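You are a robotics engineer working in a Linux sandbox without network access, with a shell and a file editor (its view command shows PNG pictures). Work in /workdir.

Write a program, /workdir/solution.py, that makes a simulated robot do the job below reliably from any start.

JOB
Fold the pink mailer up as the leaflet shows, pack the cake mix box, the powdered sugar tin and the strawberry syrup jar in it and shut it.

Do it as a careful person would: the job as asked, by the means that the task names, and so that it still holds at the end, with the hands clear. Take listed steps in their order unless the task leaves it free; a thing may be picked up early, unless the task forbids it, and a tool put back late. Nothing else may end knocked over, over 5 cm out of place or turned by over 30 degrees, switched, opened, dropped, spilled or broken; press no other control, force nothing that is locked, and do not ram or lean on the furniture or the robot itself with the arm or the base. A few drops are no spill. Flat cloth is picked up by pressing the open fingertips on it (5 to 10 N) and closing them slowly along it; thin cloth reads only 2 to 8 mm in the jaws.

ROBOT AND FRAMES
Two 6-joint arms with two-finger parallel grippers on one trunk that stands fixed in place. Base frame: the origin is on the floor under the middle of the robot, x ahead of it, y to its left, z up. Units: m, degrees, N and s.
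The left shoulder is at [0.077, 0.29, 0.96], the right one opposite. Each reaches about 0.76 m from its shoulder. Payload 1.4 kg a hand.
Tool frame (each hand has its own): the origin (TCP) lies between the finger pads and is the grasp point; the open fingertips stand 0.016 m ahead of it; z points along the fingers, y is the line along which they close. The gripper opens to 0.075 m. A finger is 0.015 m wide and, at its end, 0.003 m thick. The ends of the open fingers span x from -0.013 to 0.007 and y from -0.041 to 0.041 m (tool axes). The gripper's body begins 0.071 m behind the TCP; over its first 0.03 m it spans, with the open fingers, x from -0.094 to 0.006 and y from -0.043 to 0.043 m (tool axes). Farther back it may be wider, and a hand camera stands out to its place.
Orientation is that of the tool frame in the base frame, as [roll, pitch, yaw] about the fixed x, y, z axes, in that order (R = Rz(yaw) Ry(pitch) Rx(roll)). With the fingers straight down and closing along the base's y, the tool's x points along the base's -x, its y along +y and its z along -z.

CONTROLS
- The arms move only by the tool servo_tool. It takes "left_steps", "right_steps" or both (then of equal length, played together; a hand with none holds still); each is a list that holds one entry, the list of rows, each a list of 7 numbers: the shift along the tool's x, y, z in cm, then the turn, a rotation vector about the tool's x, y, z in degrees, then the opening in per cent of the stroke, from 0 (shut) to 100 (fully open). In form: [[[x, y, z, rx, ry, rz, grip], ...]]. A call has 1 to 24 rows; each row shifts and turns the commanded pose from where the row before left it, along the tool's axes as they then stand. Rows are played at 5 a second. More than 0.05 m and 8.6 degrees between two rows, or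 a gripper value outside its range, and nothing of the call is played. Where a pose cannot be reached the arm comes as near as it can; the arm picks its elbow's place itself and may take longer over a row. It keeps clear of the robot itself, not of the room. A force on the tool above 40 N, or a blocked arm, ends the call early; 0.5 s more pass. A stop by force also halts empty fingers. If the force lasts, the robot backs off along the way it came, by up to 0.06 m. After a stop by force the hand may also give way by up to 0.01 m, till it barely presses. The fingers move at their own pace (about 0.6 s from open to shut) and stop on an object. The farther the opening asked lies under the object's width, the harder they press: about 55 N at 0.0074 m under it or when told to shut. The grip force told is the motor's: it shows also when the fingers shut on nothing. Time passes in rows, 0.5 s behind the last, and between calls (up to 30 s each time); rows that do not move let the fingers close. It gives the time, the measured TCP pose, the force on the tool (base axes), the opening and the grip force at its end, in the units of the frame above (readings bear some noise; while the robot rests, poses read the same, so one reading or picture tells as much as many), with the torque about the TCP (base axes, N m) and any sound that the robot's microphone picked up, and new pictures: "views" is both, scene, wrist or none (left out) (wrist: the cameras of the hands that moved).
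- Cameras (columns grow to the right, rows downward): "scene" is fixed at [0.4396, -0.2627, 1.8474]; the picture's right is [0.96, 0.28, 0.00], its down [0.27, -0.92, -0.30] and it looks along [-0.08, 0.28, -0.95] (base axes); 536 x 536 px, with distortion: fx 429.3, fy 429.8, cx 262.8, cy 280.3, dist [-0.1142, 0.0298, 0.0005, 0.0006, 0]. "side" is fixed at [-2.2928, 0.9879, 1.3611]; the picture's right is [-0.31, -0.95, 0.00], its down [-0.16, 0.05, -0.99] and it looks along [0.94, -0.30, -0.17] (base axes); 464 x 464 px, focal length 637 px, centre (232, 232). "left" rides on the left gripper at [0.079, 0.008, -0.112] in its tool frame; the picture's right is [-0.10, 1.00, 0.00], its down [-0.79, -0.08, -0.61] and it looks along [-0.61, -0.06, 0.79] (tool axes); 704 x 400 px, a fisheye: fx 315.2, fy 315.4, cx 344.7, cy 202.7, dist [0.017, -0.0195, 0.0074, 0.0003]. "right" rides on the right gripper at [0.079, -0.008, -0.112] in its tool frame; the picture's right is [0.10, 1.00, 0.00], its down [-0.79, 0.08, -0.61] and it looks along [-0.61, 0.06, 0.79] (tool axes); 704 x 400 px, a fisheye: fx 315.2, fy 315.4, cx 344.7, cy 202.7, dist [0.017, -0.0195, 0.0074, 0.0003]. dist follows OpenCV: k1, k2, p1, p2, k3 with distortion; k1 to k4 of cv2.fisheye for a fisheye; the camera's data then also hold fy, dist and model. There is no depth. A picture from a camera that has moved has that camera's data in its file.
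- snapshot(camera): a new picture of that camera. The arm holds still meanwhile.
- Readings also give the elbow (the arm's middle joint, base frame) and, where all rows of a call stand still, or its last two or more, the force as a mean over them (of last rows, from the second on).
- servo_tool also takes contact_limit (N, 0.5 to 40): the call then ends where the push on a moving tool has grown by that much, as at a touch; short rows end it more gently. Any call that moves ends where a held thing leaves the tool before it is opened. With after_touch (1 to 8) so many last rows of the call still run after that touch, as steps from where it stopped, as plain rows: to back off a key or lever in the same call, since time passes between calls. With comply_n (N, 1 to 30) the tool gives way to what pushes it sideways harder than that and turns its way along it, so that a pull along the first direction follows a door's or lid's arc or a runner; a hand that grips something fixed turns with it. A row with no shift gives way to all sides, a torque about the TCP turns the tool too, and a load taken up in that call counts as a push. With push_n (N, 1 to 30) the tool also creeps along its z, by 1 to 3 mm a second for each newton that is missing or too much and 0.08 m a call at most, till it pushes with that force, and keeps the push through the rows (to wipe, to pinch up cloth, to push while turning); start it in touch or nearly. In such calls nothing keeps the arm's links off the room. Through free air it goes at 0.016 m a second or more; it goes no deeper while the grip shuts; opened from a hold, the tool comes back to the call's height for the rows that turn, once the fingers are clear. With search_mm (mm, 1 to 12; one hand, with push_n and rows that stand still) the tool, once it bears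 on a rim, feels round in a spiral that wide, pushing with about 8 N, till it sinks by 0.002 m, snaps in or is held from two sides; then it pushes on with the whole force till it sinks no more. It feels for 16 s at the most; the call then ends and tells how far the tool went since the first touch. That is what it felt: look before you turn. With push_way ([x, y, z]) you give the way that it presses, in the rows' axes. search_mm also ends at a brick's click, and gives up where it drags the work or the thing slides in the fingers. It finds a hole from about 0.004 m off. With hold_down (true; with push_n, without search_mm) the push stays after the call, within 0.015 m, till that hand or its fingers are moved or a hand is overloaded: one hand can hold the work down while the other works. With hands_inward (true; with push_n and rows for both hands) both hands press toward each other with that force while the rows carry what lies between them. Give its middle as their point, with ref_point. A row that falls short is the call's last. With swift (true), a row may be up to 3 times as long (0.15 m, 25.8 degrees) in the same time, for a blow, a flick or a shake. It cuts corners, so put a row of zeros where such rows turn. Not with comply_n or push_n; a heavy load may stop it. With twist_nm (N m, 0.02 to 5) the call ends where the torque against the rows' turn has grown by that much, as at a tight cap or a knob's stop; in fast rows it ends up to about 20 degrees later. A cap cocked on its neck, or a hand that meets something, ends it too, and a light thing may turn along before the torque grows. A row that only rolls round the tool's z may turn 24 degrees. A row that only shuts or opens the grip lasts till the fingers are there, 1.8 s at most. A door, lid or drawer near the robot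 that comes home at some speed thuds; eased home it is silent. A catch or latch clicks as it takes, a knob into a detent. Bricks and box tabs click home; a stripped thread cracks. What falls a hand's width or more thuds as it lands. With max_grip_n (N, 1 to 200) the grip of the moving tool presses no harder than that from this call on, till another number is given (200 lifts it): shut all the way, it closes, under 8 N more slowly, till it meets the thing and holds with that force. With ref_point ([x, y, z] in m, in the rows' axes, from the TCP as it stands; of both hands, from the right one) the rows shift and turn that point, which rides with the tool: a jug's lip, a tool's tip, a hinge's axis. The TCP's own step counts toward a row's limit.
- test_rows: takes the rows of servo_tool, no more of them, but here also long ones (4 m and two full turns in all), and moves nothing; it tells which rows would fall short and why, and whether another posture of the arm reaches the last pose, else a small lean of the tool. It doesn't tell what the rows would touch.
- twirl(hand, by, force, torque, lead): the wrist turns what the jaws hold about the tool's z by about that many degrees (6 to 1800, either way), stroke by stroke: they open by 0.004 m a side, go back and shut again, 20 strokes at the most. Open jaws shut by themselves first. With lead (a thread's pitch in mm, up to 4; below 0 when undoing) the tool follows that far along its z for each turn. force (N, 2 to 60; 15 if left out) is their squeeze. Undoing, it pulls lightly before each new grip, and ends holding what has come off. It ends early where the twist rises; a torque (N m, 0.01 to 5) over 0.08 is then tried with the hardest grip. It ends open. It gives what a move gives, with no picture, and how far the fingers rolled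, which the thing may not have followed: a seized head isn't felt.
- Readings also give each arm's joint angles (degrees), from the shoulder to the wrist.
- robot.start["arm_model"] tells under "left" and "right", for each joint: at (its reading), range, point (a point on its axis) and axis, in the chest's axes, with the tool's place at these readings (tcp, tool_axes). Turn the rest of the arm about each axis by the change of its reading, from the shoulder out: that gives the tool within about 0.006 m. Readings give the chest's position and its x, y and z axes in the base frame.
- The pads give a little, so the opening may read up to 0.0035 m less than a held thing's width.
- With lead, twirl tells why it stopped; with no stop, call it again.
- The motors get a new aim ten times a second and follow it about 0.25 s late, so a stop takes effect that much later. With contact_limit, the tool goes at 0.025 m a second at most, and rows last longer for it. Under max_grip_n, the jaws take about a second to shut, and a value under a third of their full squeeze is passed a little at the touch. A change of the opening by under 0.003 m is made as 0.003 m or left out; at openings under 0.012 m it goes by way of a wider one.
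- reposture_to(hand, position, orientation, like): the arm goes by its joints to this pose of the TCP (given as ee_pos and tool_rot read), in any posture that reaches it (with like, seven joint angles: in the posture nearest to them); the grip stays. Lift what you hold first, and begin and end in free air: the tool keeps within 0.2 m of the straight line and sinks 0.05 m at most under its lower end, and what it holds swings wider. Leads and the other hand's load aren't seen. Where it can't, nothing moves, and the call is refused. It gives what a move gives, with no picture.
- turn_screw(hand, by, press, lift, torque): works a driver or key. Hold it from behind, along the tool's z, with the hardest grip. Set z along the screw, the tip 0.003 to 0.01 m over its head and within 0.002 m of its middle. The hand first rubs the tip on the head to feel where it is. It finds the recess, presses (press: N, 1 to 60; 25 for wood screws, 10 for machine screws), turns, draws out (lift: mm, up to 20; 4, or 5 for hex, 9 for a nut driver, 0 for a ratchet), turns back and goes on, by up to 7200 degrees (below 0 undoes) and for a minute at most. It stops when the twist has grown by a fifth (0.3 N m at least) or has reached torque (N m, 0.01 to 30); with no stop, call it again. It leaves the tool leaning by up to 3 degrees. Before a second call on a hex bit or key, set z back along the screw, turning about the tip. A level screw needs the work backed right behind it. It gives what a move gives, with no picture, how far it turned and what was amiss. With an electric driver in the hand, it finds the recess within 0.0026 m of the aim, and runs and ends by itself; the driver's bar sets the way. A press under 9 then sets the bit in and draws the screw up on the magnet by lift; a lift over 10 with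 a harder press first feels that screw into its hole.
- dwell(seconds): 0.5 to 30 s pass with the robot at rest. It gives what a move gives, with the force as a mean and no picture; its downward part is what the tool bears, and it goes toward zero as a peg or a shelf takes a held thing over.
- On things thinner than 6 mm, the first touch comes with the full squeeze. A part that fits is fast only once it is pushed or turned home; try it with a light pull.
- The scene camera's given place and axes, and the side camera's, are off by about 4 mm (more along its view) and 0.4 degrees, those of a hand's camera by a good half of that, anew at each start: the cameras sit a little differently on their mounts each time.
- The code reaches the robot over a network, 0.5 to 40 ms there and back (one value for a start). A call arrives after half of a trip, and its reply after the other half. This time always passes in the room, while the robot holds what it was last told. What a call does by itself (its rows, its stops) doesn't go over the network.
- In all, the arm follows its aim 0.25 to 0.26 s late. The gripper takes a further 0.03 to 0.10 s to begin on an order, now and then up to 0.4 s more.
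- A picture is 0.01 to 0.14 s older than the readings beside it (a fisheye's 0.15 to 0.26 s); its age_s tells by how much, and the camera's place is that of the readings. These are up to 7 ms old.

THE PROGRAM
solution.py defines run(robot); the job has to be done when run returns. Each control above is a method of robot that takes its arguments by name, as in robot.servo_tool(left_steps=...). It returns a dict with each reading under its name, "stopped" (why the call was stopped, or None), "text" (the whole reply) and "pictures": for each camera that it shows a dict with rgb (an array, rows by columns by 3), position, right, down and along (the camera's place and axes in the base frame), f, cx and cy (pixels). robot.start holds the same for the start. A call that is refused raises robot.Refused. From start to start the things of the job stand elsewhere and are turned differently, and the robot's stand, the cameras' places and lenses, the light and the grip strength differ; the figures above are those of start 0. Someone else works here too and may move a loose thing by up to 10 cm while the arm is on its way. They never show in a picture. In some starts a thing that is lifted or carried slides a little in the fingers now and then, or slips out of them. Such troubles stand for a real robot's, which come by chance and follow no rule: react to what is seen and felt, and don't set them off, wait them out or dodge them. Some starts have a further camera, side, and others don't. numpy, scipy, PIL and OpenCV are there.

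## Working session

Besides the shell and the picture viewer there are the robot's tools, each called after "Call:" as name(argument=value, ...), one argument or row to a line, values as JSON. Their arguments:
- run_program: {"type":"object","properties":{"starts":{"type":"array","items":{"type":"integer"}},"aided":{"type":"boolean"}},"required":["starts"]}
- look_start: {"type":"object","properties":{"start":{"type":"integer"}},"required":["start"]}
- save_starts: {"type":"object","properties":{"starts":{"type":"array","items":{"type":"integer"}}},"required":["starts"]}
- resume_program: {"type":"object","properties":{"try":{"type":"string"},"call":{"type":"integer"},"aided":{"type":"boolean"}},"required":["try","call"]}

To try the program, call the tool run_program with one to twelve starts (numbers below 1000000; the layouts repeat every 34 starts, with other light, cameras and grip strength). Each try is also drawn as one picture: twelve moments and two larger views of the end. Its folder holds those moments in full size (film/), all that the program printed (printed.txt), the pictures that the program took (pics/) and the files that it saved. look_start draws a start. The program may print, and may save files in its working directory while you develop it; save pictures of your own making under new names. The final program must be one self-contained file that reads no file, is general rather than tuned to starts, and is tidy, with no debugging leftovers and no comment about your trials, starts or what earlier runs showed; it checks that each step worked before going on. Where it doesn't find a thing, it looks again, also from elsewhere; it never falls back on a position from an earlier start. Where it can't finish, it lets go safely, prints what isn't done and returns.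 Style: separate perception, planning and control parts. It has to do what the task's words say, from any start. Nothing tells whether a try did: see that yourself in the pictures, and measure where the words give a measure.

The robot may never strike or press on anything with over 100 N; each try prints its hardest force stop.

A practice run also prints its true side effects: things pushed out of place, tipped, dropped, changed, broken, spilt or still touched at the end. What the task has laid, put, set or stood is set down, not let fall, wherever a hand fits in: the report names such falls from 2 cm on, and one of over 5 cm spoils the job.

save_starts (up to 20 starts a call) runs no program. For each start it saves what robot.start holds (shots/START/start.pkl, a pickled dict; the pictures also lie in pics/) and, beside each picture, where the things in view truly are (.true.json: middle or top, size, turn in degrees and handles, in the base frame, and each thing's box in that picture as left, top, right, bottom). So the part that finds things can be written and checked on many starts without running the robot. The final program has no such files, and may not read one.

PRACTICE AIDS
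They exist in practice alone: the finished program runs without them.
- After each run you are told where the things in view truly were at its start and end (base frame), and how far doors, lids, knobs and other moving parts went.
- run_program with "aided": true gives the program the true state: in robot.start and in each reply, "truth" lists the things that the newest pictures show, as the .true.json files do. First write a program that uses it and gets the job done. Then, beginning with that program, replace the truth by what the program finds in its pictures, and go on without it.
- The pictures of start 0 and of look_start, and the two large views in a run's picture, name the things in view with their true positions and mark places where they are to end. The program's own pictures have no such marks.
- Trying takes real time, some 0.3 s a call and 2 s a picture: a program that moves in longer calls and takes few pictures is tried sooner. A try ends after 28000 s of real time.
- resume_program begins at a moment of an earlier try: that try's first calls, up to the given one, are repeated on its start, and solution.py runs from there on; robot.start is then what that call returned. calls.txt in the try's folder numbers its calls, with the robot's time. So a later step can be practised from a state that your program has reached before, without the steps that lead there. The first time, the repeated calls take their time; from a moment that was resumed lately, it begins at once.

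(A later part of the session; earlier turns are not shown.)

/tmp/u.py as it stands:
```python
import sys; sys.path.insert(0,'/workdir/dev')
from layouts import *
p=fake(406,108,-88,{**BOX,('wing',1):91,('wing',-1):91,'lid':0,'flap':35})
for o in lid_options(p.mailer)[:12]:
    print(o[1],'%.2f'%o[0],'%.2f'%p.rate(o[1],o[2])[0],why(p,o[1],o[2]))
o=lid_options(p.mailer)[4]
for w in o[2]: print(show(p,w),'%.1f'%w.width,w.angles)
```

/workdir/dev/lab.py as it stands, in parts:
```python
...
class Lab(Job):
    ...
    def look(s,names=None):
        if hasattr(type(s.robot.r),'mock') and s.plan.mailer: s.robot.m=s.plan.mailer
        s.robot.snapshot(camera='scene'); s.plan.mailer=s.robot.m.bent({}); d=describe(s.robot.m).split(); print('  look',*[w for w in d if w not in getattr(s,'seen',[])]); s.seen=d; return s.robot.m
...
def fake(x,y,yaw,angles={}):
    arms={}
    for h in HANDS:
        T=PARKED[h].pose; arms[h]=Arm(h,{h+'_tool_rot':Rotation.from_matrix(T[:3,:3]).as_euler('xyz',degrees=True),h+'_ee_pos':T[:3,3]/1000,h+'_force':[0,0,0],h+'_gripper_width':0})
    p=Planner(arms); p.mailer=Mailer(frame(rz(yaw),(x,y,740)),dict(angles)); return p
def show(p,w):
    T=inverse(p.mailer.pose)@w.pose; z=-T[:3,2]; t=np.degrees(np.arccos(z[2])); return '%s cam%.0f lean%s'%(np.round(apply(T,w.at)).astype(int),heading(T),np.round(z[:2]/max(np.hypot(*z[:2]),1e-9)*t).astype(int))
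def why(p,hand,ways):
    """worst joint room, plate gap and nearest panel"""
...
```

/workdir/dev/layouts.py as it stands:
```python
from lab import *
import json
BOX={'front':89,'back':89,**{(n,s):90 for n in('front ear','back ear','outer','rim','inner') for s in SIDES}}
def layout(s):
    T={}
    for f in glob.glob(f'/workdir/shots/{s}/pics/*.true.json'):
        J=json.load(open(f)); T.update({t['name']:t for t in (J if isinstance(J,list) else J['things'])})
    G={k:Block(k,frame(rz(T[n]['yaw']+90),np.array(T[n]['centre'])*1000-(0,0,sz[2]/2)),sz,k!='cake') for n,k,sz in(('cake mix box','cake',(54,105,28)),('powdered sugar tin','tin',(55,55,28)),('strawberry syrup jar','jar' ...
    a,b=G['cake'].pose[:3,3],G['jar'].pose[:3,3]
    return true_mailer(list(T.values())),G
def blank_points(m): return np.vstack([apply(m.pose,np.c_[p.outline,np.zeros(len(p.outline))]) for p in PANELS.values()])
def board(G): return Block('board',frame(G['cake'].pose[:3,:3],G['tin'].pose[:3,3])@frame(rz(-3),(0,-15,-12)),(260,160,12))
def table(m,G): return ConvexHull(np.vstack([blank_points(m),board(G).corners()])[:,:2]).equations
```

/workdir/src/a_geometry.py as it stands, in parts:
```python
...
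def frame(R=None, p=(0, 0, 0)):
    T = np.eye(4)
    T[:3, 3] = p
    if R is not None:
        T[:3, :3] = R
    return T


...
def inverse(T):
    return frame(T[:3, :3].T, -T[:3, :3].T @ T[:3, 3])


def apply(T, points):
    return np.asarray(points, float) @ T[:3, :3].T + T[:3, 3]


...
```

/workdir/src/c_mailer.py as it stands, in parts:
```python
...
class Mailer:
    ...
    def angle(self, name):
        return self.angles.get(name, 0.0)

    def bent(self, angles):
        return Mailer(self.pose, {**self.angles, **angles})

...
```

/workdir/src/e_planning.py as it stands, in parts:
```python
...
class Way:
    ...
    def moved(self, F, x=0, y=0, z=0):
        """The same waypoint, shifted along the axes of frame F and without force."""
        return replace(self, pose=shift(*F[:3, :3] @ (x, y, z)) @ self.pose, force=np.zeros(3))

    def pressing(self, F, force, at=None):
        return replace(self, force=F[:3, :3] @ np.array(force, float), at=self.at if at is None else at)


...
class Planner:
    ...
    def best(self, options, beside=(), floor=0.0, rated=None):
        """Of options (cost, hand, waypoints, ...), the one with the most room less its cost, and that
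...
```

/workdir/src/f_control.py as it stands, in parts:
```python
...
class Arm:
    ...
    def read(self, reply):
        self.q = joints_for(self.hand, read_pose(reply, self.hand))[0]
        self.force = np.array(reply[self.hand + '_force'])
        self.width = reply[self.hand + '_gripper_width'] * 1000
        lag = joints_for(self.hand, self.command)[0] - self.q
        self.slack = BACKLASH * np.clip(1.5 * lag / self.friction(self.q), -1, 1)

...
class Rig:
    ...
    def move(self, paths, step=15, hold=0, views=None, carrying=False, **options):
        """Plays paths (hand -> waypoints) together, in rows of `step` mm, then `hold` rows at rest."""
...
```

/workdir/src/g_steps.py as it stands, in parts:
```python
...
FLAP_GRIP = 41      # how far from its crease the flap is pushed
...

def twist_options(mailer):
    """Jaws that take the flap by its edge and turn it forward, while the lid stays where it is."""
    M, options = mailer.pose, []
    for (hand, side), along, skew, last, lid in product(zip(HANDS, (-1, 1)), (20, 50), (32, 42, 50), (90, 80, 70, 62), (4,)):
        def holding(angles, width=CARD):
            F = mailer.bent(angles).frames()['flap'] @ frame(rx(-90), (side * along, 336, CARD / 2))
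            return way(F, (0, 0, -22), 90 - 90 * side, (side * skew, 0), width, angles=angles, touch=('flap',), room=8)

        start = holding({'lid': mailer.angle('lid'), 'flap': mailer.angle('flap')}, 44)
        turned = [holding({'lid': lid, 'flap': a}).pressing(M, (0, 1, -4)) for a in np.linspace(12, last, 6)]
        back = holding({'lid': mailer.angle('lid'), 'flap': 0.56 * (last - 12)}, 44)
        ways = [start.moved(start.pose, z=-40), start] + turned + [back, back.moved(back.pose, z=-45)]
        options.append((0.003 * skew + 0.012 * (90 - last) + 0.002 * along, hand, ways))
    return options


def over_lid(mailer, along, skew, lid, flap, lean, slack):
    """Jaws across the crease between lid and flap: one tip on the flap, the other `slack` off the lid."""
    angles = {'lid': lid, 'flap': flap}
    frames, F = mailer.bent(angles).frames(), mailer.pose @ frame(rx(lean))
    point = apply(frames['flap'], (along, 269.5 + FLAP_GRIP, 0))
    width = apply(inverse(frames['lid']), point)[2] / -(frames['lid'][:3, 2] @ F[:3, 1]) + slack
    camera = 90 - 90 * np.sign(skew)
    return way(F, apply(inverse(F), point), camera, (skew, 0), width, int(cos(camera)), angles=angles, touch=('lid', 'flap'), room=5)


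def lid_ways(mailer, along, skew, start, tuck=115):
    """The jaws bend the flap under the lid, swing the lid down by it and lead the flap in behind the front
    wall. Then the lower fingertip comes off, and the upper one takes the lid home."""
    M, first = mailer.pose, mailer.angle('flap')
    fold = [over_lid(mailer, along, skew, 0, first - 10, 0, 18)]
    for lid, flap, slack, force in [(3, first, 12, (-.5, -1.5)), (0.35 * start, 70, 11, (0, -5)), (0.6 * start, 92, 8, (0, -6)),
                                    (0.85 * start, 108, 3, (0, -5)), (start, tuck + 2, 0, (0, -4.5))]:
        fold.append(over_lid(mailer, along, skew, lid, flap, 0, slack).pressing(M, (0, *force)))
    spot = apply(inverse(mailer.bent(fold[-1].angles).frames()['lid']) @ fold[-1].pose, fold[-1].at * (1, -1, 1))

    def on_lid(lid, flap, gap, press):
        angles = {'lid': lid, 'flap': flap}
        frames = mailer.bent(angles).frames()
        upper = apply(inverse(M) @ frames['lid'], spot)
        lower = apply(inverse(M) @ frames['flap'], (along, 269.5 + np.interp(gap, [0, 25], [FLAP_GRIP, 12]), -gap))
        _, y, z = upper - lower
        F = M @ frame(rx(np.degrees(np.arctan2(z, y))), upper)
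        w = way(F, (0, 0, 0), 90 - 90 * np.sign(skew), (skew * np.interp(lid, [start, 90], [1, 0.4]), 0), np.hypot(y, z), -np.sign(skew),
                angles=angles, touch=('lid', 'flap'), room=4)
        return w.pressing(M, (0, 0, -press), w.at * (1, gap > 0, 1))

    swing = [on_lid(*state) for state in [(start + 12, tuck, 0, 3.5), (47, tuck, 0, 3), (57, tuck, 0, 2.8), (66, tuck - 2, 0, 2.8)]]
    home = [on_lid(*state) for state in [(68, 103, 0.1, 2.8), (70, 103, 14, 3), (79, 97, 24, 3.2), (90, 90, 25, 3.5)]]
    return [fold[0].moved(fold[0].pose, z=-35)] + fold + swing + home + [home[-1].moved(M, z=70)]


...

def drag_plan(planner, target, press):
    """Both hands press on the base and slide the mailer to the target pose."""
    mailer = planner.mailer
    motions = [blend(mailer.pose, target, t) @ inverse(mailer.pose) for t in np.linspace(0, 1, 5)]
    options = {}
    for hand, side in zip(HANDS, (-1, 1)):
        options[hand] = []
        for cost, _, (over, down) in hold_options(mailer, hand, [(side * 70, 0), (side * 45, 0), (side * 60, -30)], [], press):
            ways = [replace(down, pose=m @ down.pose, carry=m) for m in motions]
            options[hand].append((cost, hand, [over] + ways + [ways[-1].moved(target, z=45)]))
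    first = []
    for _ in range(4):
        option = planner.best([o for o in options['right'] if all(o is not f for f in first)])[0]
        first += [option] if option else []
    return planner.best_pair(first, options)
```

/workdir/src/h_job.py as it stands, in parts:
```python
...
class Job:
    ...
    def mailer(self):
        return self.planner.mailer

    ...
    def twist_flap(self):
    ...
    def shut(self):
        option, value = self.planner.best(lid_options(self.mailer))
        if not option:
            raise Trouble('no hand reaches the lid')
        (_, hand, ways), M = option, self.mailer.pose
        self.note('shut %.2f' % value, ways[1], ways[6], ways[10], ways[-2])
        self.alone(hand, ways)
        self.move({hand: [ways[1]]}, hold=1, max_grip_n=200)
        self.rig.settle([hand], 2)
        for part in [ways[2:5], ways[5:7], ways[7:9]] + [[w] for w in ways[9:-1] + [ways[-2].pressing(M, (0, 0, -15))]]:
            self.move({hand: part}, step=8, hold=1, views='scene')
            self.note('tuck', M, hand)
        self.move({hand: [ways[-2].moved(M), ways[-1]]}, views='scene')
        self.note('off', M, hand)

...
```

Call:
resume_program(
  try="058_start16",
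  call=403,
  aided=true,
)

```text
start 16: the program ran to its end; ended at 684 s after 18 calls; force stops 0; side effects: kit box flap is still touched; picture: runs/062_start16/film.png
truly, at the start (base frame, m): pink mailer middle [0.349, 0.125, 0.741], turned -63.0 degrees; cake mix box middle [0.541, -0.138, 0.766], turned 56.0 degrees; pink mailer inside top [0.353, 0.127, 0.743], turned -63.0 degrees; powdered sugar tin middle [0.604, -0.204, 0.766], turned 41.0 degrees; strawberry syrup jar middle [0.688, -0.231, 0.773], turned 53.0 degrees; pink mailer front wall middle [0.258, 0.078, 0.741], turned to 0.0 degrees (shut 90.0, open 0.0); pink mailer left outer wall middle [0.283, 0.254, 0.741], turned to 0.0 degrees (shut 90.0, open 0.0); pink mailer left front ear middle [0.197, 0.199, 0.741], turned to -0.0 degrees (shut 90.0, open 0.0); pink mailer back wall middle [0.441, 0.172, 0.741], turned to -0.0 degrees (shut 90.0, open 0.0); pink mailer right front ear middle [0.321, -0.042, 0.741], turned to -0.0 degrees (shut 90.0, open 0.0); pink mailer right outer wall middle [0.416, -0.004, 0.741], turned to 0.0 degrees (shut 90.0, open 0.0); pink mailer left wall top middle [0.265, 0.289, 0.741], turned to 0.0 degrees (shut 90.0, open 0.0); pink mailer left back ear middle [0.378, 0.292, 0.741], turned to 0.0 degrees (shut 90.0, open 0.0); pink mailer right wall top middle [0.434, -0.039, 0.741], turned to 0.0 degrees (shut 90.0, open 0.0); pink mailer right back ear middle [0.502, 0.052, 0.741], turned to 0.0 degrees (shut 90.0, open 0.0); pink mailer left inner wall middle [0.247, 0.324, 0.741], turned to 0.0 degrees (shut 90.0, open 0.0)
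truly, at the end (base frame, m): pink mailer middle [0.422, 0.107, 0.741], turned -91.0 degrees; cake mix box middle [0.429, 0.134, 0.757], turned 0.0 degrees; pink mailer inside top [0.426, 0.107, 0.743], turned -91.0 degrees; powdered sugar tin middle [0.448, 0.063, 0.757], turned 98.0 degrees; strawberry syrup jar middle [0.396, 0.062, 0.764], turned 82.0 degrees; pink mailer tuck flap middle [0.343, 0.108, 0.876], turned to 36.1 degrees (shut 90.0, open 0.0); pink mailer lid middle [0.432, 0.107, 0.847], turned to 59.2 degrees (shut 90.0, open 0.0); pink mailer front wall middle [0.356, 0.108, 0.778], turned to 90.3 degrees (shut 90.0, open 0.0); pink mailer left lid wing middle [0.418, 0.204, 0.824], turned to 90.9 degrees (shut 90.0, open 0.0); pink mailer left wall top middle [0.423, 0.213, 0.815], turned to 88.7 degrees (shut 90.0, open 0.0); pink mailer right lid wing middle [0.416, 0.01, 0.824], turned to 88.7 degrees (shut 90.0, open 0.0); pink mailer left front ear middle [0.387, 0.213, 0.777], turned to 89.6 degrees (shut 90.0, open 0.0); pink mailer right wall top middle [0.421, 0.002, 0.815], turned to 90.1 degrees (shut 90.0, open 0.0); pink mailer left inner wall middle [0.423, 0.209, 0.779], turned to 90.7 degrees (shut 90.0, open 0.0); pink mailer left outer wall middle [0.423, 0.216, 0.778], turned to 89.6 degrees (shut 90.0, open 0.0); pink mailer right front ear middle [0.385, 0.003, 0.777], turned to 89.6 degrees (shut 90.0, open 0.0)
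truly, parts that move: pink mailer front wall turns from 90 (shut) to 0 (open) degrees: 0 at the start, 0 to 154.4 on the way, 90.3 at the end; pink mailer left outer wall turns from 90 (shut) to 0 (open) degrees: 0 at the start, 0 to 90.4 on the way, 89.6 at the end; pink mailer left front ear turns from 90 (shut) to 0 (open) degrees: -0 at the start, -45.1 to 165.3 on the way, 89.6 at the end; pink mailer back wall turns from 90 (shut) to 0 (open) degrees: -0 at the start, -0.1 to 91.7 on the way, 91 at the end; pink mailer right front ear turns from 90 (shut) to 0 (open) degrees: -0 at the start, -45.1 to 172 on the way, 89.6 at the end; pink mailer right outer wall turns from 90 (shut) to 0 (open) degrees: 0 at the start, -0.2 to 90.4 on the way, 89.6 at the end; pink mailer left wall top turns from 90 (shut) to 0 (open) degrees: 0 at the start, -0.3 to 90 on the way, 88.7 at the end; pink mailer left back ear turns from 90 (shut) to 0 (open) degrees: 0 at the start, 0 to 161.6 on the way, 89.6 at the end
```

```bash
/workdir/tools/log
```

```text
resume 646.6 /st_646.5.pkl
  look M(406,108,-87.8) fr=90 l.ou=90 l.frea=90 ba=90 r.frea=90 r.ou=90 l.ri=89 l.baea=90 r.ri=90 r.baea=90 l.in=91 r.in=89 l.wi=91 r.wi=89 fl=35
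shut 0.81 [ -5  52 242] cam180 lean[-40   0] || [ -5 -12 163] cam180 lean[-40   0] || [ -5 -37 101] cam164 lean[-27 -37] || [ -5 -29  77] cam177 lean[-16 -12]
659.4 tuck  L(-12,-20,186) e(-7,-16,-4) F(1,1,5) w52.8 | M(406,108,-87.7) ba=91 li=33 fl=57
660.9 tuck  L(-13,-28,159) e(-8,-16,-4) F(-1,-1,4) w42.4 | M(422,107,-90.4) li=49 fl=54
663.7 tuck  L(-13,-33,124) e(-8,-11,-10) F(0,0,2) w42.4 | li=69 fl=47
665.4 tuck  L(-13,-41,107) e(-8,-10,-10) F(1,1,0) w42.4 | li=77 fl=46
667.0 tuck  L(-13,-49,88) e(-8,-12,-13) F(0,0,2) w45.2 | M(422,107,-90.8) li=83
668.1 tuck  L(-12,-33,100) e(-7,-12,-12) F(0,-2,1) w49.2 | li=82 fl=45
670.9 tuck  L(-12,-27,104) e(-7,-4,-5) F(-1,-1,1) w52.4 | li=76 fl=40
673.0 tuck  L(-11,-28,92) e(-6,-2,-3) F(-2,-1,1) w61.6 | li=82
674.5 tuck  L(-11,-31,80) e(-6,-2,3) F(0,-3,13) w61.2 | M(422,107,-90.4) li=88 fl=30
676.0 tuck  L(-12,-32,78) e(-7,-3,1) F(0,-3,19) w61.6 | fl=22
678.6 off  L(-6,-23,150) e(-1,5,4) F(0,1,-1) w61.6 | li=60 fl=36
  look li=59
  look
```

```bash
cd /workdir; python3 - <<'E'
s=open('src/g_steps.py').read()
i=s.index('def lid_ways'); k=s.index('def drag_plan')
new='''def lid_ways(mailer, along, skew, final, tuck=118):
    """The jaws bend the flap under the lid, swing the lid down by it and lead the flap in behind the front
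    wall. Then the lower fingertip comes off, and the upper one takes the lid home."""
    M, first = mailer.pose, mailer.angle('flap')
    fold = [over_lid(mailer, along, skew, 0, first - 10, 0, 18)]
    for lid, flap, slack, force in [(3, first, 12, (-.5, -1.5)), (4, 70, 11, (0.3, -5)), (2, 92, 10, (1.3, -6)),
                                    (0, 112, 8, (1.7, -6)), (0, tuck + 8, 4, (1.5, -5.5)), (4, tuck + 5, 0, (0.5, -5))]:
        fold.append(over_lid(mailer, along, skew, lid, flap, 0, slack).pressing(M, (0, *force)))
    spot = apply(inverse(mailer.bent(fold[-1].angles).frames()['lid']) @ fold[-1].pose, fold[-1].at * (1, -1, 1))

    def on_lid(lid, flap, gap, press):
        angles = {'lid': lid, 'flap': flap}
        frames = mailer.bent(angles).frames()
        upper = apply(inverse(M) @ frames['lid'], spot)
        lower = apply(inverse(M) @ frames['flap'], (along, 269.5 + np.interp(gap, [0, 25], [FLAP_GRIP, 12]), -gap))
        _, y, z = upper - lower
        F = M @ frame(rx(np.degrees(np.arctan2(z, y))), upper)
        w = way(F, (0, 0, 0), 90 - 90 * np.sign(skew), (np.interp(lid, [10, 60], [skew, final]), 0), np.hypot(y, z), -np.sign(skew),
                angles=angles, touch=('lid', 'flap'), room=4)
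        return w.pressing(M, (0, 0, -press), w.at * (1, gap > 0, 1))

    swing = [on_lid(*state) for state in [(18, tuck + 3, 0, 3), (33, tuck + 2, 0, 2.6), (47, tuck, 0, 2.5), (57, tuck, 0, 2.4), (66, tuck - 3, 0, 2.4)]]
    home = [on_lid(*state) for state in [(68, 103, 0.1, 2.4), (70, 103, 14, 2.5), (79, 97, 24, 2.8), (90, 90, 25, 3)]]
    return [fold[0].moved(fold[0].pose, z=-35)] + fold + swing + home + [home[-1].moved(M, z=70)]


def lid_options(mailer):
    return [(0.004 * (skew + final) + 0.002 * along, hand, lid_ways(mailer, side * along, side * skew, side * final))
            for (hand, side), along, skew, final in product(zip(HANDS, (-1, 1)), (5, 30), (33, 40), (8, 16, 26))]


'''
s=s[:i]+new+s[k:]
open('src/g_steps.py','w').write(s)
s=open('src/h_job.py').read()
s=s.replace("[ways[2:5], ways[5:7], ways[7:9]] + [[w] for w in ways[9:-1]","[ways[2:5], ways[5:7], ways[7:9], ways[9:11]] + [[w] for w in ways[11:-1]").replace("ways[1], ways[6], ways[10], ways[-2])","ways[1], ways[12], ways[-2])")
open('src/h_job.py','w').write(s)
E
sed -i 's/\[4\]/[3]/' /tmp/u.py; python3 /tmp/u.py
```

```text
left 0.17 0.15 0[j3=87/r1 ] 13[ 7fr:[3,-25,16]]
left 0.21 0.15 0[j3=87/r1 ] 13[ 7fr:[3,-25,16]]
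left 0.25 0.15 0[j3=87/r1 ] 13[ 7fr:[3,-25,16]]
left 0.20 0.92 0[j3=82/r6 ] 13[ 7fr:[3,-25,16]]
left 0.23 0.92 0[j3=82/r6 ] 13[ 7fr:[3,-25,16]]
left 0.27 0.92 0[j3=82/r6 ] 13[ 7fr:[3,-25,16]]
left 0.22 -0.04 0[j3=88/r-0 ] 13[ 7fr:[3,-25,16]]
left 0.26 -0.04 0[j3=88/r-0 ] 13[ 7fr:[3,-25,16]]
left 0.30 -0.04 0[j3=88/r-0 ] 13[ 7fr:[3,-25,16]]
left 0.25 0.54 0[j3=84/r4 ] 13[ 7fr:[3,-25,16]]
left 0.28 0.54 0[j3=84/r4 ] 13[ 7fr:[3,-25,16]]
left 0.32 0.54 0[j3=84/r4 ] 13[ 7fr:[3,-25,16]]
[-27  55 269] cam180 lean[-40   0] 35.5 {'lid': 0, 'flap': 25}
[ -5  55 243] cam180 lean[-40   0] 35.5 {'lid': 0, 'flap': 25}
[ -5  40 238] cam180 lean[-40   0] 35.8 {'lid': 3, 'flap': 35}
[ -5  22 218] cam180 lean[-40   0] 50.6 {'lid': 4, 'flap': 70}
[ -5  24 204] cam180 lean[-40   0] 52.5 {'lid': 2, 'flap': 92}
[ -5  31 191] cam180 lean[-40   0] 48.1 {'lid': 0, 'flap': 112}
[ -5  36 182] cam180 lean[-40   0] 39.6 {'lid': 0, 'flap': 126}
[ -5  27 181] cam180 lean[-40   0] 36.8 {'lid': 4, 'flap': 123}
[ -5  20 173] cam172 lean[-35 -11] 37.6 {'lid': 18, 'flap': 121}
[ -5  -5 158] cam168 lean[-26 -24] 37.9 {'lid': 33, 'flap': 120}
[ -5 -23 138] cam170 lean[-18 -37] 38.7 {'lid': 47, 'flap': 118}
[ -5 -33 121] cam173 lean[-11 -48] 38.7 {'lid': 57, 'flap': 118}
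[ -5 -40 105] cam173 lean[ -9 -54] 39.9 {'lid': 66, 'flap': 115}
[ -5 -30 118] cam174 lean[ -9 -46] 44.4 {'lid': 68, 'flap': 103}
[ -5 -32 114] cam177 lean[ -8 -21] 43.7 {'lid': 70, 'flap': 103}
[ -5 -37  98] cam179 lean[-8 -9] 49.9 {'lid': 79, 'flap': 97}
[ -5 -39  78] cam178 lean[ -8 -14] 51.3 {'lid': 90, 'flap': 90}
[ -5 -39 148] cam178 lean[ -8 -14] 51.3 {'lid': 90, 'flap': 90}
```

Call:
resume_program(
  try="062_start16",
  call=403,
  aided=true,
)

```text
start 16: the program ran to its end; ended at 686 s after 19 calls; force stops 0; side effects: none; picture: runs/063_start16/film.png
truly, at the start (base frame, m): pink mailer middle [0.349, 0.125, 0.741], turned -63.0 degrees; cake mix box middle [0.541, -0.138, 0.766], turned 56.0 degrees; pink mailer inside top [0.353, 0.127, 0.743], turned -63.0 degrees; powdered sugar tin middle [0.604, -0.204, 0.766], turned 41.0 degrees; strawberry syrup jar middle [0.688, -0.231, 0.773], turned 53.0 degrees; pink mailer front wall middle [0.258, 0.078, 0.741], turned to 0.0 degrees (shut 90.0, open 0.0); pink mailer left outer wall middle [0.283, 0.254, 0.741], turned to 0.0 degrees (shut 90.0, open 0.0); pink mailer left front ear middle [0.197, 0.199, 0.741], turned to -0.0 degrees (shut 90.0, open 0.0); pink mailer back wall middle [0.441, 0.172, 0.741], turned to -0.0 degrees (shut 90.0, open 0.0); pink mailer right front ear middle [0.321, -0.042, 0.741], turned to -0.0 degrees (shut 90.0, open 0.0); pink mailer right outer wall middle [0.416, -0.004, 0.741], turned to 0.0 degrees (shut 90.0, open 0.0); pink mailer left wall top middle [0.265, 0.289, 0.741], turned to 0.0 degrees (shut 90.0, open 0.0); pink mailer left back ear middle [0.378, 0.292, 0.741], turned to 0.0 degrees (shut 90.0, open 0.0);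 pink mailer right wall top middle [0.434, -0.039, 0.741], turned to 0.0 degrees (shut 90.0, open 0.0); pink mailer right back ear middle [0.502, 0.052, 0.741], turned to 0.0 degrees (shut 90.0, open 0.0); pink mailer left inner wall middle [0.247, 0.324, 0.741], turned to 0.0 degrees (shut 90.0, open 0.0)
truly, at the end (base frame, m): pink mailer middle [0.412, 0.108, 0.741], turned -89.0 degrees; cake mix box middle [0.418, 0.134, 0.757], turned 2.0 degrees; pink mailer inside top [0.416, 0.108, 0.743], turned -89.0 degrees; powdered sugar tin middle [0.44, 0.065, 0.757], turned 100.0 degrees; strawberry syrup jar middle [0.388, 0.062, 0.764], turned 83.0 degrees; pink mailer tuck flap middle [0.332, 0.106, 0.876], turned to 35.6 degrees (shut 90.0, open 0.0); pink mailer lid middle [0.421, 0.108, 0.847], turned to 58.9 degrees (shut 90.0, open 0.0); pink mailer front wall middle [0.346, 0.106, 0.778], turned to 90.1 degrees (shut 90.0, open 0.0); pink mailer left lid wing middle [0.405, 0.204, 0.824], turned to 90.9 degrees (shut 90.0, open 0.0); pink mailer left wall top middle [0.41, 0.213, 0.815], turned to 88.7 degrees (shut 90.0, open 0.0); pink mailer right lid wing middle [0.409, 0.01, 0.824], turned to 88.7 degrees (shut 90.0, open 0.0); pink mailer left front ear middle [0.374, 0.212, 0.777], turned to 89.6 degrees (shut 90.0, open 0.0); pink mailer right wall top middle [0.415, 0.003, 0.815], turned to 90.1 degrees (shut 90.0, open 0.0); pink mailer left inner wall middle [0.41, 0.209, 0.779], turned to 90.7 degrees (shut 90.0, open 0.0); pink mailer left outer wall middle [0.41, 0.216, 0.778], turned to 89.6 degrees (shut 90.0, open 0.0); pink mailer right front ear middle [0.378, 0.002, 0.777], turned to 89.6 degrees (shut 90.0, open 0.0)
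truly, parts that move: pink mailer front wall turns from 90 (shut) to 0 (open) degrees: 0 at the start, 0 to 154.4 on the way, 90.1 at the end; pink mailer left outer wall turns from 90 (shut) to 0 (open) degrees: 0 at the start, 0 to 90.4 on the way, 89.6 at the end; pink mailer left front ear turns from 90 (shut) to 0 (open) degrees: -0 at the start, -45.1 to 165.3 on the way, 89.6 at the end; pink mailer back wall turns from 90 (shut) to 0 (open) degrees: -0 at the start, -0.1 to 91.7 on the way, 91 at the end; pink mailer right front ear turns from 90 (shut) to 0 (open) degrees: -0 at the start, -45.1 to 172 on the way, 89.6 at the end; pink mailer right outer wall turns from 90 (shut) to 0 (open) degrees: 0 at the start, -0.2 to 90.4 on the way, 89.6 at the end; pink mailer left wall top turns from 90 (shut) to 0 (open) degrees: 0 at the start, -0.3 to 90 on the way, 88.7 at the end; pink mailer left back ear turns from 90 (shut) to 0 (open) degrees: 0 at the start, 0 to 161.6 on the way, 89.6 at the end
```

```bash
/workdir/tools/log
```

```text
resume 646.6 /st_646.5.pkl
  look M(406,108,-87.8) fr=90 l.ou=90 l.frea=90 ba=90 r.frea=90 r.ou=90 l.ri=89 l.baea=90 r.ri=90 r.baea=90 l.in=91 r.in=89 l.wi=91 r.wi=89 fl=35
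shut 0.77 [ -5  52 242] cam180 lean[-40   0] || [ -5 -41 103] cam173 lean[ -9 -55] || [ -5 -40  77] cam178 lean[ -8 -15]
658.4 tuck  L(-12,32,202) e(-7,9,-1) F(-1,1,6) w52.8 | M(406,108,-87.4) ba=91 li=17 fl=40
659.7 tuck  L(-13,36,201) e(-8,2,20) F(-4,-2,17) w40.0 | li=16
661.9 tuck  L(-10,-4,171) e(-5,-22,-1) F(-1,-1,6) w37.2 | M(406,108,-87.5) li=45
665.4 tuck  L(-9,-36,126) e(-4,-11,-11) F(0,-1,2) w37.2 | M(411,107,-88.7) li=73
667.2 tuck  L(-9,-42,111) e(-4,-7,-8) F(-1,-1,3) w37.2 | M(412,108,-88.9) li=80
668.5 tuck  L(-9,-44,99) e(-4,-3,-4) F(0,-1,3) w40.0 | M(412,108,-88.7) li=87 fl=38
670.1 tuck  L(-6,-35,111) e(-1,-4,-5) F(0,0,0) w43.2 | li=85
673.0 tuck  L(-8,-40,108) e(-3,-7,-5) F(-2,-2,1) w43.2 | li=76
675.3 tuck  L(-7,-40,96) e(-2,-3,-1) F(0,-3,1) w51.2 | li=79
676.6 tuck  L(-9,-42,80) e(-4,-3,3) F(1,-2,5) w51.2 | li=87 fl=36
678.2 tuck  L(-8,-44,78) e(-3,-4,1) F(0,0,13) w51.2 | fl=29
680.7 off  L(-5,-37,150) e(0,3,4) F(-1,1,-1) w51.2 | li=59 fl=36
  look
  look
```

```bash
cd /workdir
cat runs/058*/log.txt | head -20; python3 - <<'E'
s=open('/workdir/src/g_steps.py').read()
i=s.index('def twist_options'); k=s.index('def over_lid')
new='''def twist_options(mailer, last=114):
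    """Jaws that take the flap by its edge and turn it forward, while the lid gives way backward."""
    M, options = mailer.pose, []
    for (hand, side), along, skew, lid in product(zip(HANDS, (-1, 1)), (20, 50), (32, 42, 50), (-26, -32, -38, -44)):
        def holding(lid, flap, width=CARD):
            angles = {'lid': lid, 'flap': flap}
            F = mailer.bent(angles).frames()['flap'] @ frame(rx(-90), (side * along, 336, CARD / 2))
            return way(F, (0, 0, -22), 90 - 90 * side, (side * skew, 0), width, angles=angles, touch=('flap',), room=8)

        start = holding(mailer.angle('lid'), mailer.angle('flap'), 44)
        turned = [holding(lid * t ** 1.5, last * t).pressing(M, (0, 0.7, -4 - 3 * t)) for t in np.linspace(0.15, 1, 6)]
        back = holding(-6, 0.56 * (last - 12), 44)
        ways = [start.moved(start.pose, z=-40), start] + turned + [back, back.moved(back.pose, z=-45)]
        options.append((0.003 * skew - 0.012 * (lid + 26) + 0.002 * along, hand, ways))
    return options


'''
s=s[:i]+new+s[k:]
open('/workdir/src/g_steps.py','w').write(s)
E
cat > /tmp/u.py <<'E'
import sys; sys.path.insert(0,'/workdir/dev')
from layouts import *
for pose in ((406,108,-88),(380,100,-90),(430,150,-80),(400,0,-90)):
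  p=fake(*pose,{**BOX,('wing',1):91,('wing',-1):91,'lid':0,'flap':0})
  o,v=p.best(twist_options(p.mailer),floor=-2); print(pose,o[1],'%.2f'%v,o[2][-3].angles,show(p,o[2][1]),why(p,o[1],o[2]))
E
python3 /tmp/u.py; sed -n '/def twist_flap/,/def shut/p' src/h_job.py; grep -n "^389\|^ *389" runs/056*/calls.txt
```

```text
resume 622.3 /st_622.2.pkl
  look M(403,105,-88.2) fr=90 l.ou=90 l.frea=90 ba=89 r.frea=90 r.ou=90 l.ri=89 l.baea=90 r.ri=90 r.baea=90 l.in=91 r.in=89 l.wi=91 r.wi=89
twist 0.63 [ 50  75 249] cam-3 lean[50  2] || [ 50  16 210] cam50 lean[ 66 -55]
639.2 twist  R(50,23,237) e(0,-7,0) F(0,0,5) w2.0 | M(402,105,-88.0) ba=90 li=6 fl=33
642.1 twist  R(51,17,209) e(1,1,-1) F(1,-1,5) w2.0 | M(403,105,-87.8) li=2 fl=80
  look M(406,108,-87.8) fl=35
lid 0.85 [-10  51 246] cam180 lean[-33   0] || [-10 -48  77] cam179 lean[-8 -5]
656.0 fold  L(-14,28,238) e(-4,-1,-1) F(-1,3,1) w39.2 | M(406,108,-87.7) li=5 fl=39
657.6 fold  L(-15,12,205) e(-5,-5,2) F(0,0,7) w55.2 | ba=91 li=11 fl=79
658.9 fold  L(-14,26,168) e(-4,-9,-6) F(0,-3,3) w40.8 | li=3 fl=140
660.3 fold  L(-14,39,158) e(-4,-16,-4) F(-1,-4,2) w17.2 | ba=89 fl=150
663.8 swing  L(-18,18,138) e(-8,-29,-19) F(0,1,2) w0.0 | M(406,108,-87.9) li=-2 fl=128
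666.3 swing  L(-17,-9,115) e(-7,-15,-19) F(1,0,1) w0.0 | M(407,108,-88.0) fl=83
669.6 tuck  L(-13,-44,122) e(-3,-5,-8) F(1,2,0) w34.0 | 
671.0 tuck  L(-13,-52,105) e(-3,-5,-6) F(0,1,2) w34.0 | M(407,108,-87.9)
672.3 tuck  L(-12,-55,86) e(-2,-2,-4) F(0,1,2) w36.8 | M(407,108,-88.0)
675.0 tuck  L(-12,-45,114) e(-2,-6,-3) F(-1,-1,0) w46.0 | 
677.0 tuck  L(-14,-51,100) e(-4,-7,-4) F(-1,-2,0) w55.2 | 
678.6 tuck  L(-11,-55,72) e(-1,-7,-4) F(-1,-3,0) w55.2 | 
680.1 tuck  L(-15,-57,63) e(-5,-10,-14) F(1,1,2) w54.8 | M(407,108,-88.1) fr=89
(406, 108, -88) left 0.45 {'lid': np.float64(-32.0), 'flap': np.float64(114.0)} [-20  71 249] cam-179 lean[-50   1] 0[j3=83/r5 ] 7[ 8l.wi:[5,-41,-62]]
(380, 100, -90) right 0.81 {'lid': np.float64(-26.0), 'flap': np.float64(114.0)} [ 20  71 249] cam-1 lean[50  1] 7[ 8r.wi:[5,41,-62]]
(430, 150, -80) left 0.68 {'lid': np.float64(-32.0), 'flap': np.float64(114.0)} [-20  71 249] cam-179 lean[-50   1] 0[j3=81/r7 ] 7[ 8l.wi:[5,-41,-62]]
(400, 0, -90) left 0.76 {'lid': np.float64(-32.0), 'flap': np.float64(114.0)} [-20  71 249] cam-179 lean[-42   1] 
    def twist_flap(self):
        option, value = self.planner.best(twist_options(self.mailer))
        if not option:
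            raise Trouble('no hand reaches the flap')
        (_, hand, ways), M = option, self.mailer.pose
        self.note('twist %.2f' % value, ways[1], ways[-3])
        self.alone(hand, ways)
        self.move({hand: [ways[1]]}, hold=1)
        self.rig.settle([hand], 2)
        self.rig.grip(hand, 0)
        for part in (ways[2:5], ways[5:-2]):
            self.move({hand: part}, step=15, hold=2, views='scene')
            self.note('twist', M, hand)
        self.move({hand: [w.moved(M) for w in ways[-4:-5:-1]] + [ways[-2]]}, step=20)
        self.rig.grip(hand, ways[-2].width)
        self.move({hand: ways[-1:]}, step=20)
        self.mailer.angles.update(ways[-1].angles)

    def shut(self):
389:389 622.3 s snapshot
```

```bash
cd /workdir; python3 - <<'E'
s=open('/workdir/src/g_steps.py').read()
s=s.replace('''    fold = [over_lid(mailer, along, skew, 0, first - 10, 0, 18)]
    for lid, flap, slack, force in [(3, first, 12, (-.5, -1.5)), (4, 70, 11, (0.3, -5)), (2, 92, 10, (1.3, -6)),
                                    (0, 112, 8, (1.7, -6)), (0, tuck + 8, 4, (1.5, -5.5)), (4, tuck + 5, 0, (0.5, -5))]:
''','''    fold = [over_lid(mailer, along, skew, mailer.angle('lid'), first - 12, 0, 18)]
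    for lid, flap, slack, force in [(0, first, 12, (0, -2)), (6, 75, 11, (1, -5)), (4, 94, 10, (1.6, -5.8)),
                                    (0, 112, 8, (1.8, -5.8)), (0, tuck + 8, 4, (1.5, -5.5)), (4, tuck + 5, 0, (0.5, -5))]:
''')
open('/workdir/src/g_steps.py','w').write(s)
s=open('/workdir/src/h_job.py').read()
s=s.replace("        self.move({hand: [w.moved(M) for w in ways[-4:-5:-1]] + [ways[-2]]}, step=20)\n","        self.move({hand: [ways[-2]]}, step=20)\n")
open('/workdir/src/h_job.py','w').write(s)
E
cat > solution.py <<'E'
import sys; sys.path.insert(0,'/workdir/dev')
from layouts import *
@guarded
def run(robot):
    j=Lab(robot,'056'); j.planner.blocks=[]
    j.twist_flap(); j.look()
    j.shut(); j.look(); j.robot.dwell(seconds=5); j.look()
E
ls runs/056*/st_62* runs/055*/st_62*; head -3 runs/058*/log.txt; grep Lab runs/058*/*.py
```

```text
runs/056_start16/st_621.1.pkl
runs/056_start16/st_622.2.pkl
runs/056_start16/st_628.3.pkl
runs/056_start16/st_629.6.pkl
resume 622.3 /st_622.2.pkl
  look M(403,105,-88.2) fr=90 l.ou=90 l.frea=90 ba=89 r.frea=90 r.ou=90 l.ri=89 l.baea=90 r.ri=90 r.baea=90 l.in=91 r.in=89 l.wi=91 r.wi=89
twist 0.63 [ 50  75 249] cam-3 lean[50  2] || [ 50  16 210] cam50 lean[ 66 -55]
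    j=Lab(robot,'056'); j.planner.blocks=[]ls: cannot access 'runs/055*/st_62*': No such file or directory
```

Call:
resume_program(
  try="063_start16",
  call=389,
  aided=true,
)

```text
start 16: the program ran to its end; ended at 686 s after 32 calls; force stops 0; side effects: none; picture: runs/064_start16/film.png
truly, at the start (base frame, m): pink mailer middle [0.349, 0.125, 0.741], turned -63.0 degrees; cake mix box middle [0.541, -0.138, 0.766], turned 56.0 degrees; pink mailer inside top [0.353, 0.127, 0.743], turned -63.0 degrees; powdered sugar tin middle [0.604, -0.204, 0.766], turned 41.0 degrees; strawberry syrup jar middle [0.688, -0.231, 0.773], turned 53.0 degrees; pink mailer front wall middle [0.258, 0.078, 0.741], turned to 0.0 degrees (shut 90.0, open 0.0); pink mailer left outer wall middle [0.283, 0.254, 0.741], turned to 0.0 degrees (shut 90.0, open 0.0); pink mailer left front ear middle [0.197, 0.199, 0.741], turned to -0.0 degrees (shut 90.0, open 0.0); pink mailer back wall middle [0.441, 0.172, 0.741], turned to -0.0 degrees (shut 90.0, open 0.0); pink mailer right front ear middle [0.321, -0.042, 0.741], turned to -0.0 degrees (shut 90.0, open 0.0); pink mailer right outer wall middle [0.416, -0.004, 0.741], turned to 0.0 degrees (shut 90.0, open 0.0); pink mailer left wall top middle [0.265, 0.289, 0.741], turned to 0.0 degrees (shut 90.0, open 0.0); pink mailer left back ear middle [0.378, 0.292, 0.741], turned to 0.0 degrees (shut 90.0, open 0.0); pink mailer right wall top middle [0.434, -0.039, 0.741], turned to 0.0 degrees (shut 90.0, open 0.0); pink mailer right back ear middle [0.502, 0.052, 0.741], turned to 0.0 degrees (shut 90.0, open 0.0); pink mailer left inner wall middle [0.247, 0.324, 0.741], turned to 0.0 degrees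 (shut 90.0, open 0.0)
truly, at the end (base frame, m): pink mailer middle [0.385, 0.107, 0.741], turned -86.0 degrees; cake mix box middle [0.39, 0.134, 0.757], turned 5.0 degrees; pink mailer inside top [0.389, 0.107, 0.743], turned -86.0 degrees; powdered sugar tin middle [0.415, 0.065, 0.757], turned 103.0 degrees; strawberry syrup jar middle [0.364, 0.06, 0.764], turned 87.0 degrees; pink mailer lid middle [0.386, 0.107, 0.812], turned to 91.0 degrees (shut 90.0, open 0.0); pink mailer front wall middle [0.319, 0.101, 0.778], turned to 89.3 degrees (shut 90.0, open 0.0); pink mailer tuck flap middle [0.322, 0.102, 0.777], turned to 88.7 degrees (shut 90.0, open 0.0); pink mailer left wall top middle [0.377, 0.211, 0.815], turned to 88.6 degrees (shut 90.0, open 0.0); pink mailer left lid wing middle [0.379, 0.203, 0.785], turned to 90.9 degrees (shut 90.0, open 0.0); pink mailer left front ear middle [0.341, 0.208, 0.777], turned to 89.6 degrees (shut 90.0, open 0.0); pink mailer right wall top middle [0.393, 0.002, 0.815], turned to 90.0 degrees (shut 90.0, open 0.0); pink mailer left inner wall middle [0.378, 0.208, 0.779], turned to 90.8 degrees (shut 90.0, open 0.0); pink mailer left outer wall middle [0.377, 0.215, 0.778], turned to 89.6 degrees (shut 90.0, open 0.0); pink mailer back wall middle [0.451, 0.112, 0.778], turned to 91.0 degrees (shut 90.0, open 0.0); pink mailer right lid wing middle [0.393, 0.009, 0.785], turned to 89.2 degrees (shut 90.0, open 0.0)
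truly, parts that move: pink mailer front wall turns from 90 (shut) to 0 (open) degrees: 0 at the start, 0 to 154.4 on the way, 89.3 at the end; pink mailer left outer wall turns from 90 (shut) to 0 (open) degrees: 0 at the start, 0 to 90.4 on the way, 89.6 at the end; pink mailer left front ear turns from 90 (shut) to 0 (open) degrees: -0 at the start, -45.1 to 165.3 on the way, 89.6 at the end; pink mailer back wall turns from 90 (shut) to 0 (open) degrees: -0 at the start, -0.1 to 91.7 on the way, 91 at the end; pink mailer right front ear turns from 90 (shut) to 0 (open) degrees: -0 at the start, -45.1 to 172 on the way, 89.6 at the end; pink mailer right outer wall turns from 90 (shut) to 0 (open) degrees: 0 at the start, -0.2 to 90.4 on the way, 89.6 at the end; pink mailer left wall top turns from 90 (shut) to 0 (open) degrees: 0 at the start, -0.3 to 90 on the way, 88.6 at the end; pink mailer left back ear turns from 90 (shut) to 0 (open) degrees: 0 at the start, 0 to 161.6 on the way, 89.6 at the end
```

```bash
/workdir/tools/log
```

```text
resume 622.3 /st_622.2.pkl
  look M(403,105,-88.2) fr=90 l.ou=90 l.frea=90 ba=89 r.frea=90 r.ou=90 l.ri=89 l.baea=90 r.ri=90 r.baea=90 l.in=91 r.in=89 l.wi=91 r.wi=89
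twist 0.52 [ 20  75 249] cam-3 lean[50  2] || [ 20  82 193] cam50 lean[ 68 -57]
639.2 twist  R(22,49,224) e(2,-9,-9) F(0,-1,6) w2.0 | M(403,103,-87.3) li=2 fl=41
642.2 twist  R(24,86,196) e(4,4,4) F(0,-1,8) w2.0 | M(404,104,-87.3) ba=88 li=-3 fl=103
  look M(405,106,-87.2) ba=90 fl=47
shut 0.80 [ -5  42 238] cam180 lean[-40   0] || [ -5 -41 103] cam173 lean[ -9 -55] || [ -5 -40  76] cam178 lean[ -8 -15]
657.0 tuck  L(-12,21,199) e(-7,4,-1) F(-1,-1,6) w52.8 | M(405,106,-87.3) ba=91 li=10 fl=97
658.4 tuck  L(-12,35,176) e(-7,2,-6) F(0,-1,4) w39.6 | ba=90 fl=135
661.1 tuck  L(-13,13,165) e(-8,-4,-8) F(0,2,0) w35.6 | M(385,106,-85.6) ba=91 li=10 fl=140
664.6 tuck  L(-12,-26,139) e(-7,-1,2) F(-1,0,4) w37.2 | li=37 fl=138
666.4 tuck  L(-12,-37,119) e(-7,-3,-1) F(-1,-2,4) w37.2 | li=51
668.2 tuck  L(-11,-44,101) e(-6,-2,-2) F(0,-1,3) w41.2 | M(386,106,-85.9) li=62 fl=134
669.8 tuck  L(-10,-32,116) e(-5,0,0) F(0,2,0) w44.8 | M(387,106,-85.8) fl=127
672.8 tuck  L(-8,-32,114) e(-3,1,2) F(-2,-1,2) w44.4 | M(386,106,-85.6) li=63 fl=113
674.5 tuck  L(-8,-36,99) e(-3,1,2) F(-1,-1,1) w50.4 | li=73 fl=102
675.9 tuck  L(-8,-39,80) e(-3,1,4) F(1,1,3) w50.4 | fr=89 li=87 fl=93
677.4 tuck  L(-10,-45,72) e(-5,-5,-4) F(1,3,9) w50.8 | M(385,107,-85.4) li=91 fl=89
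679.9 off  L(-4,-36,150) e(1,4,4) F(0,0,-1) w50.4 | 
  look
  look
```

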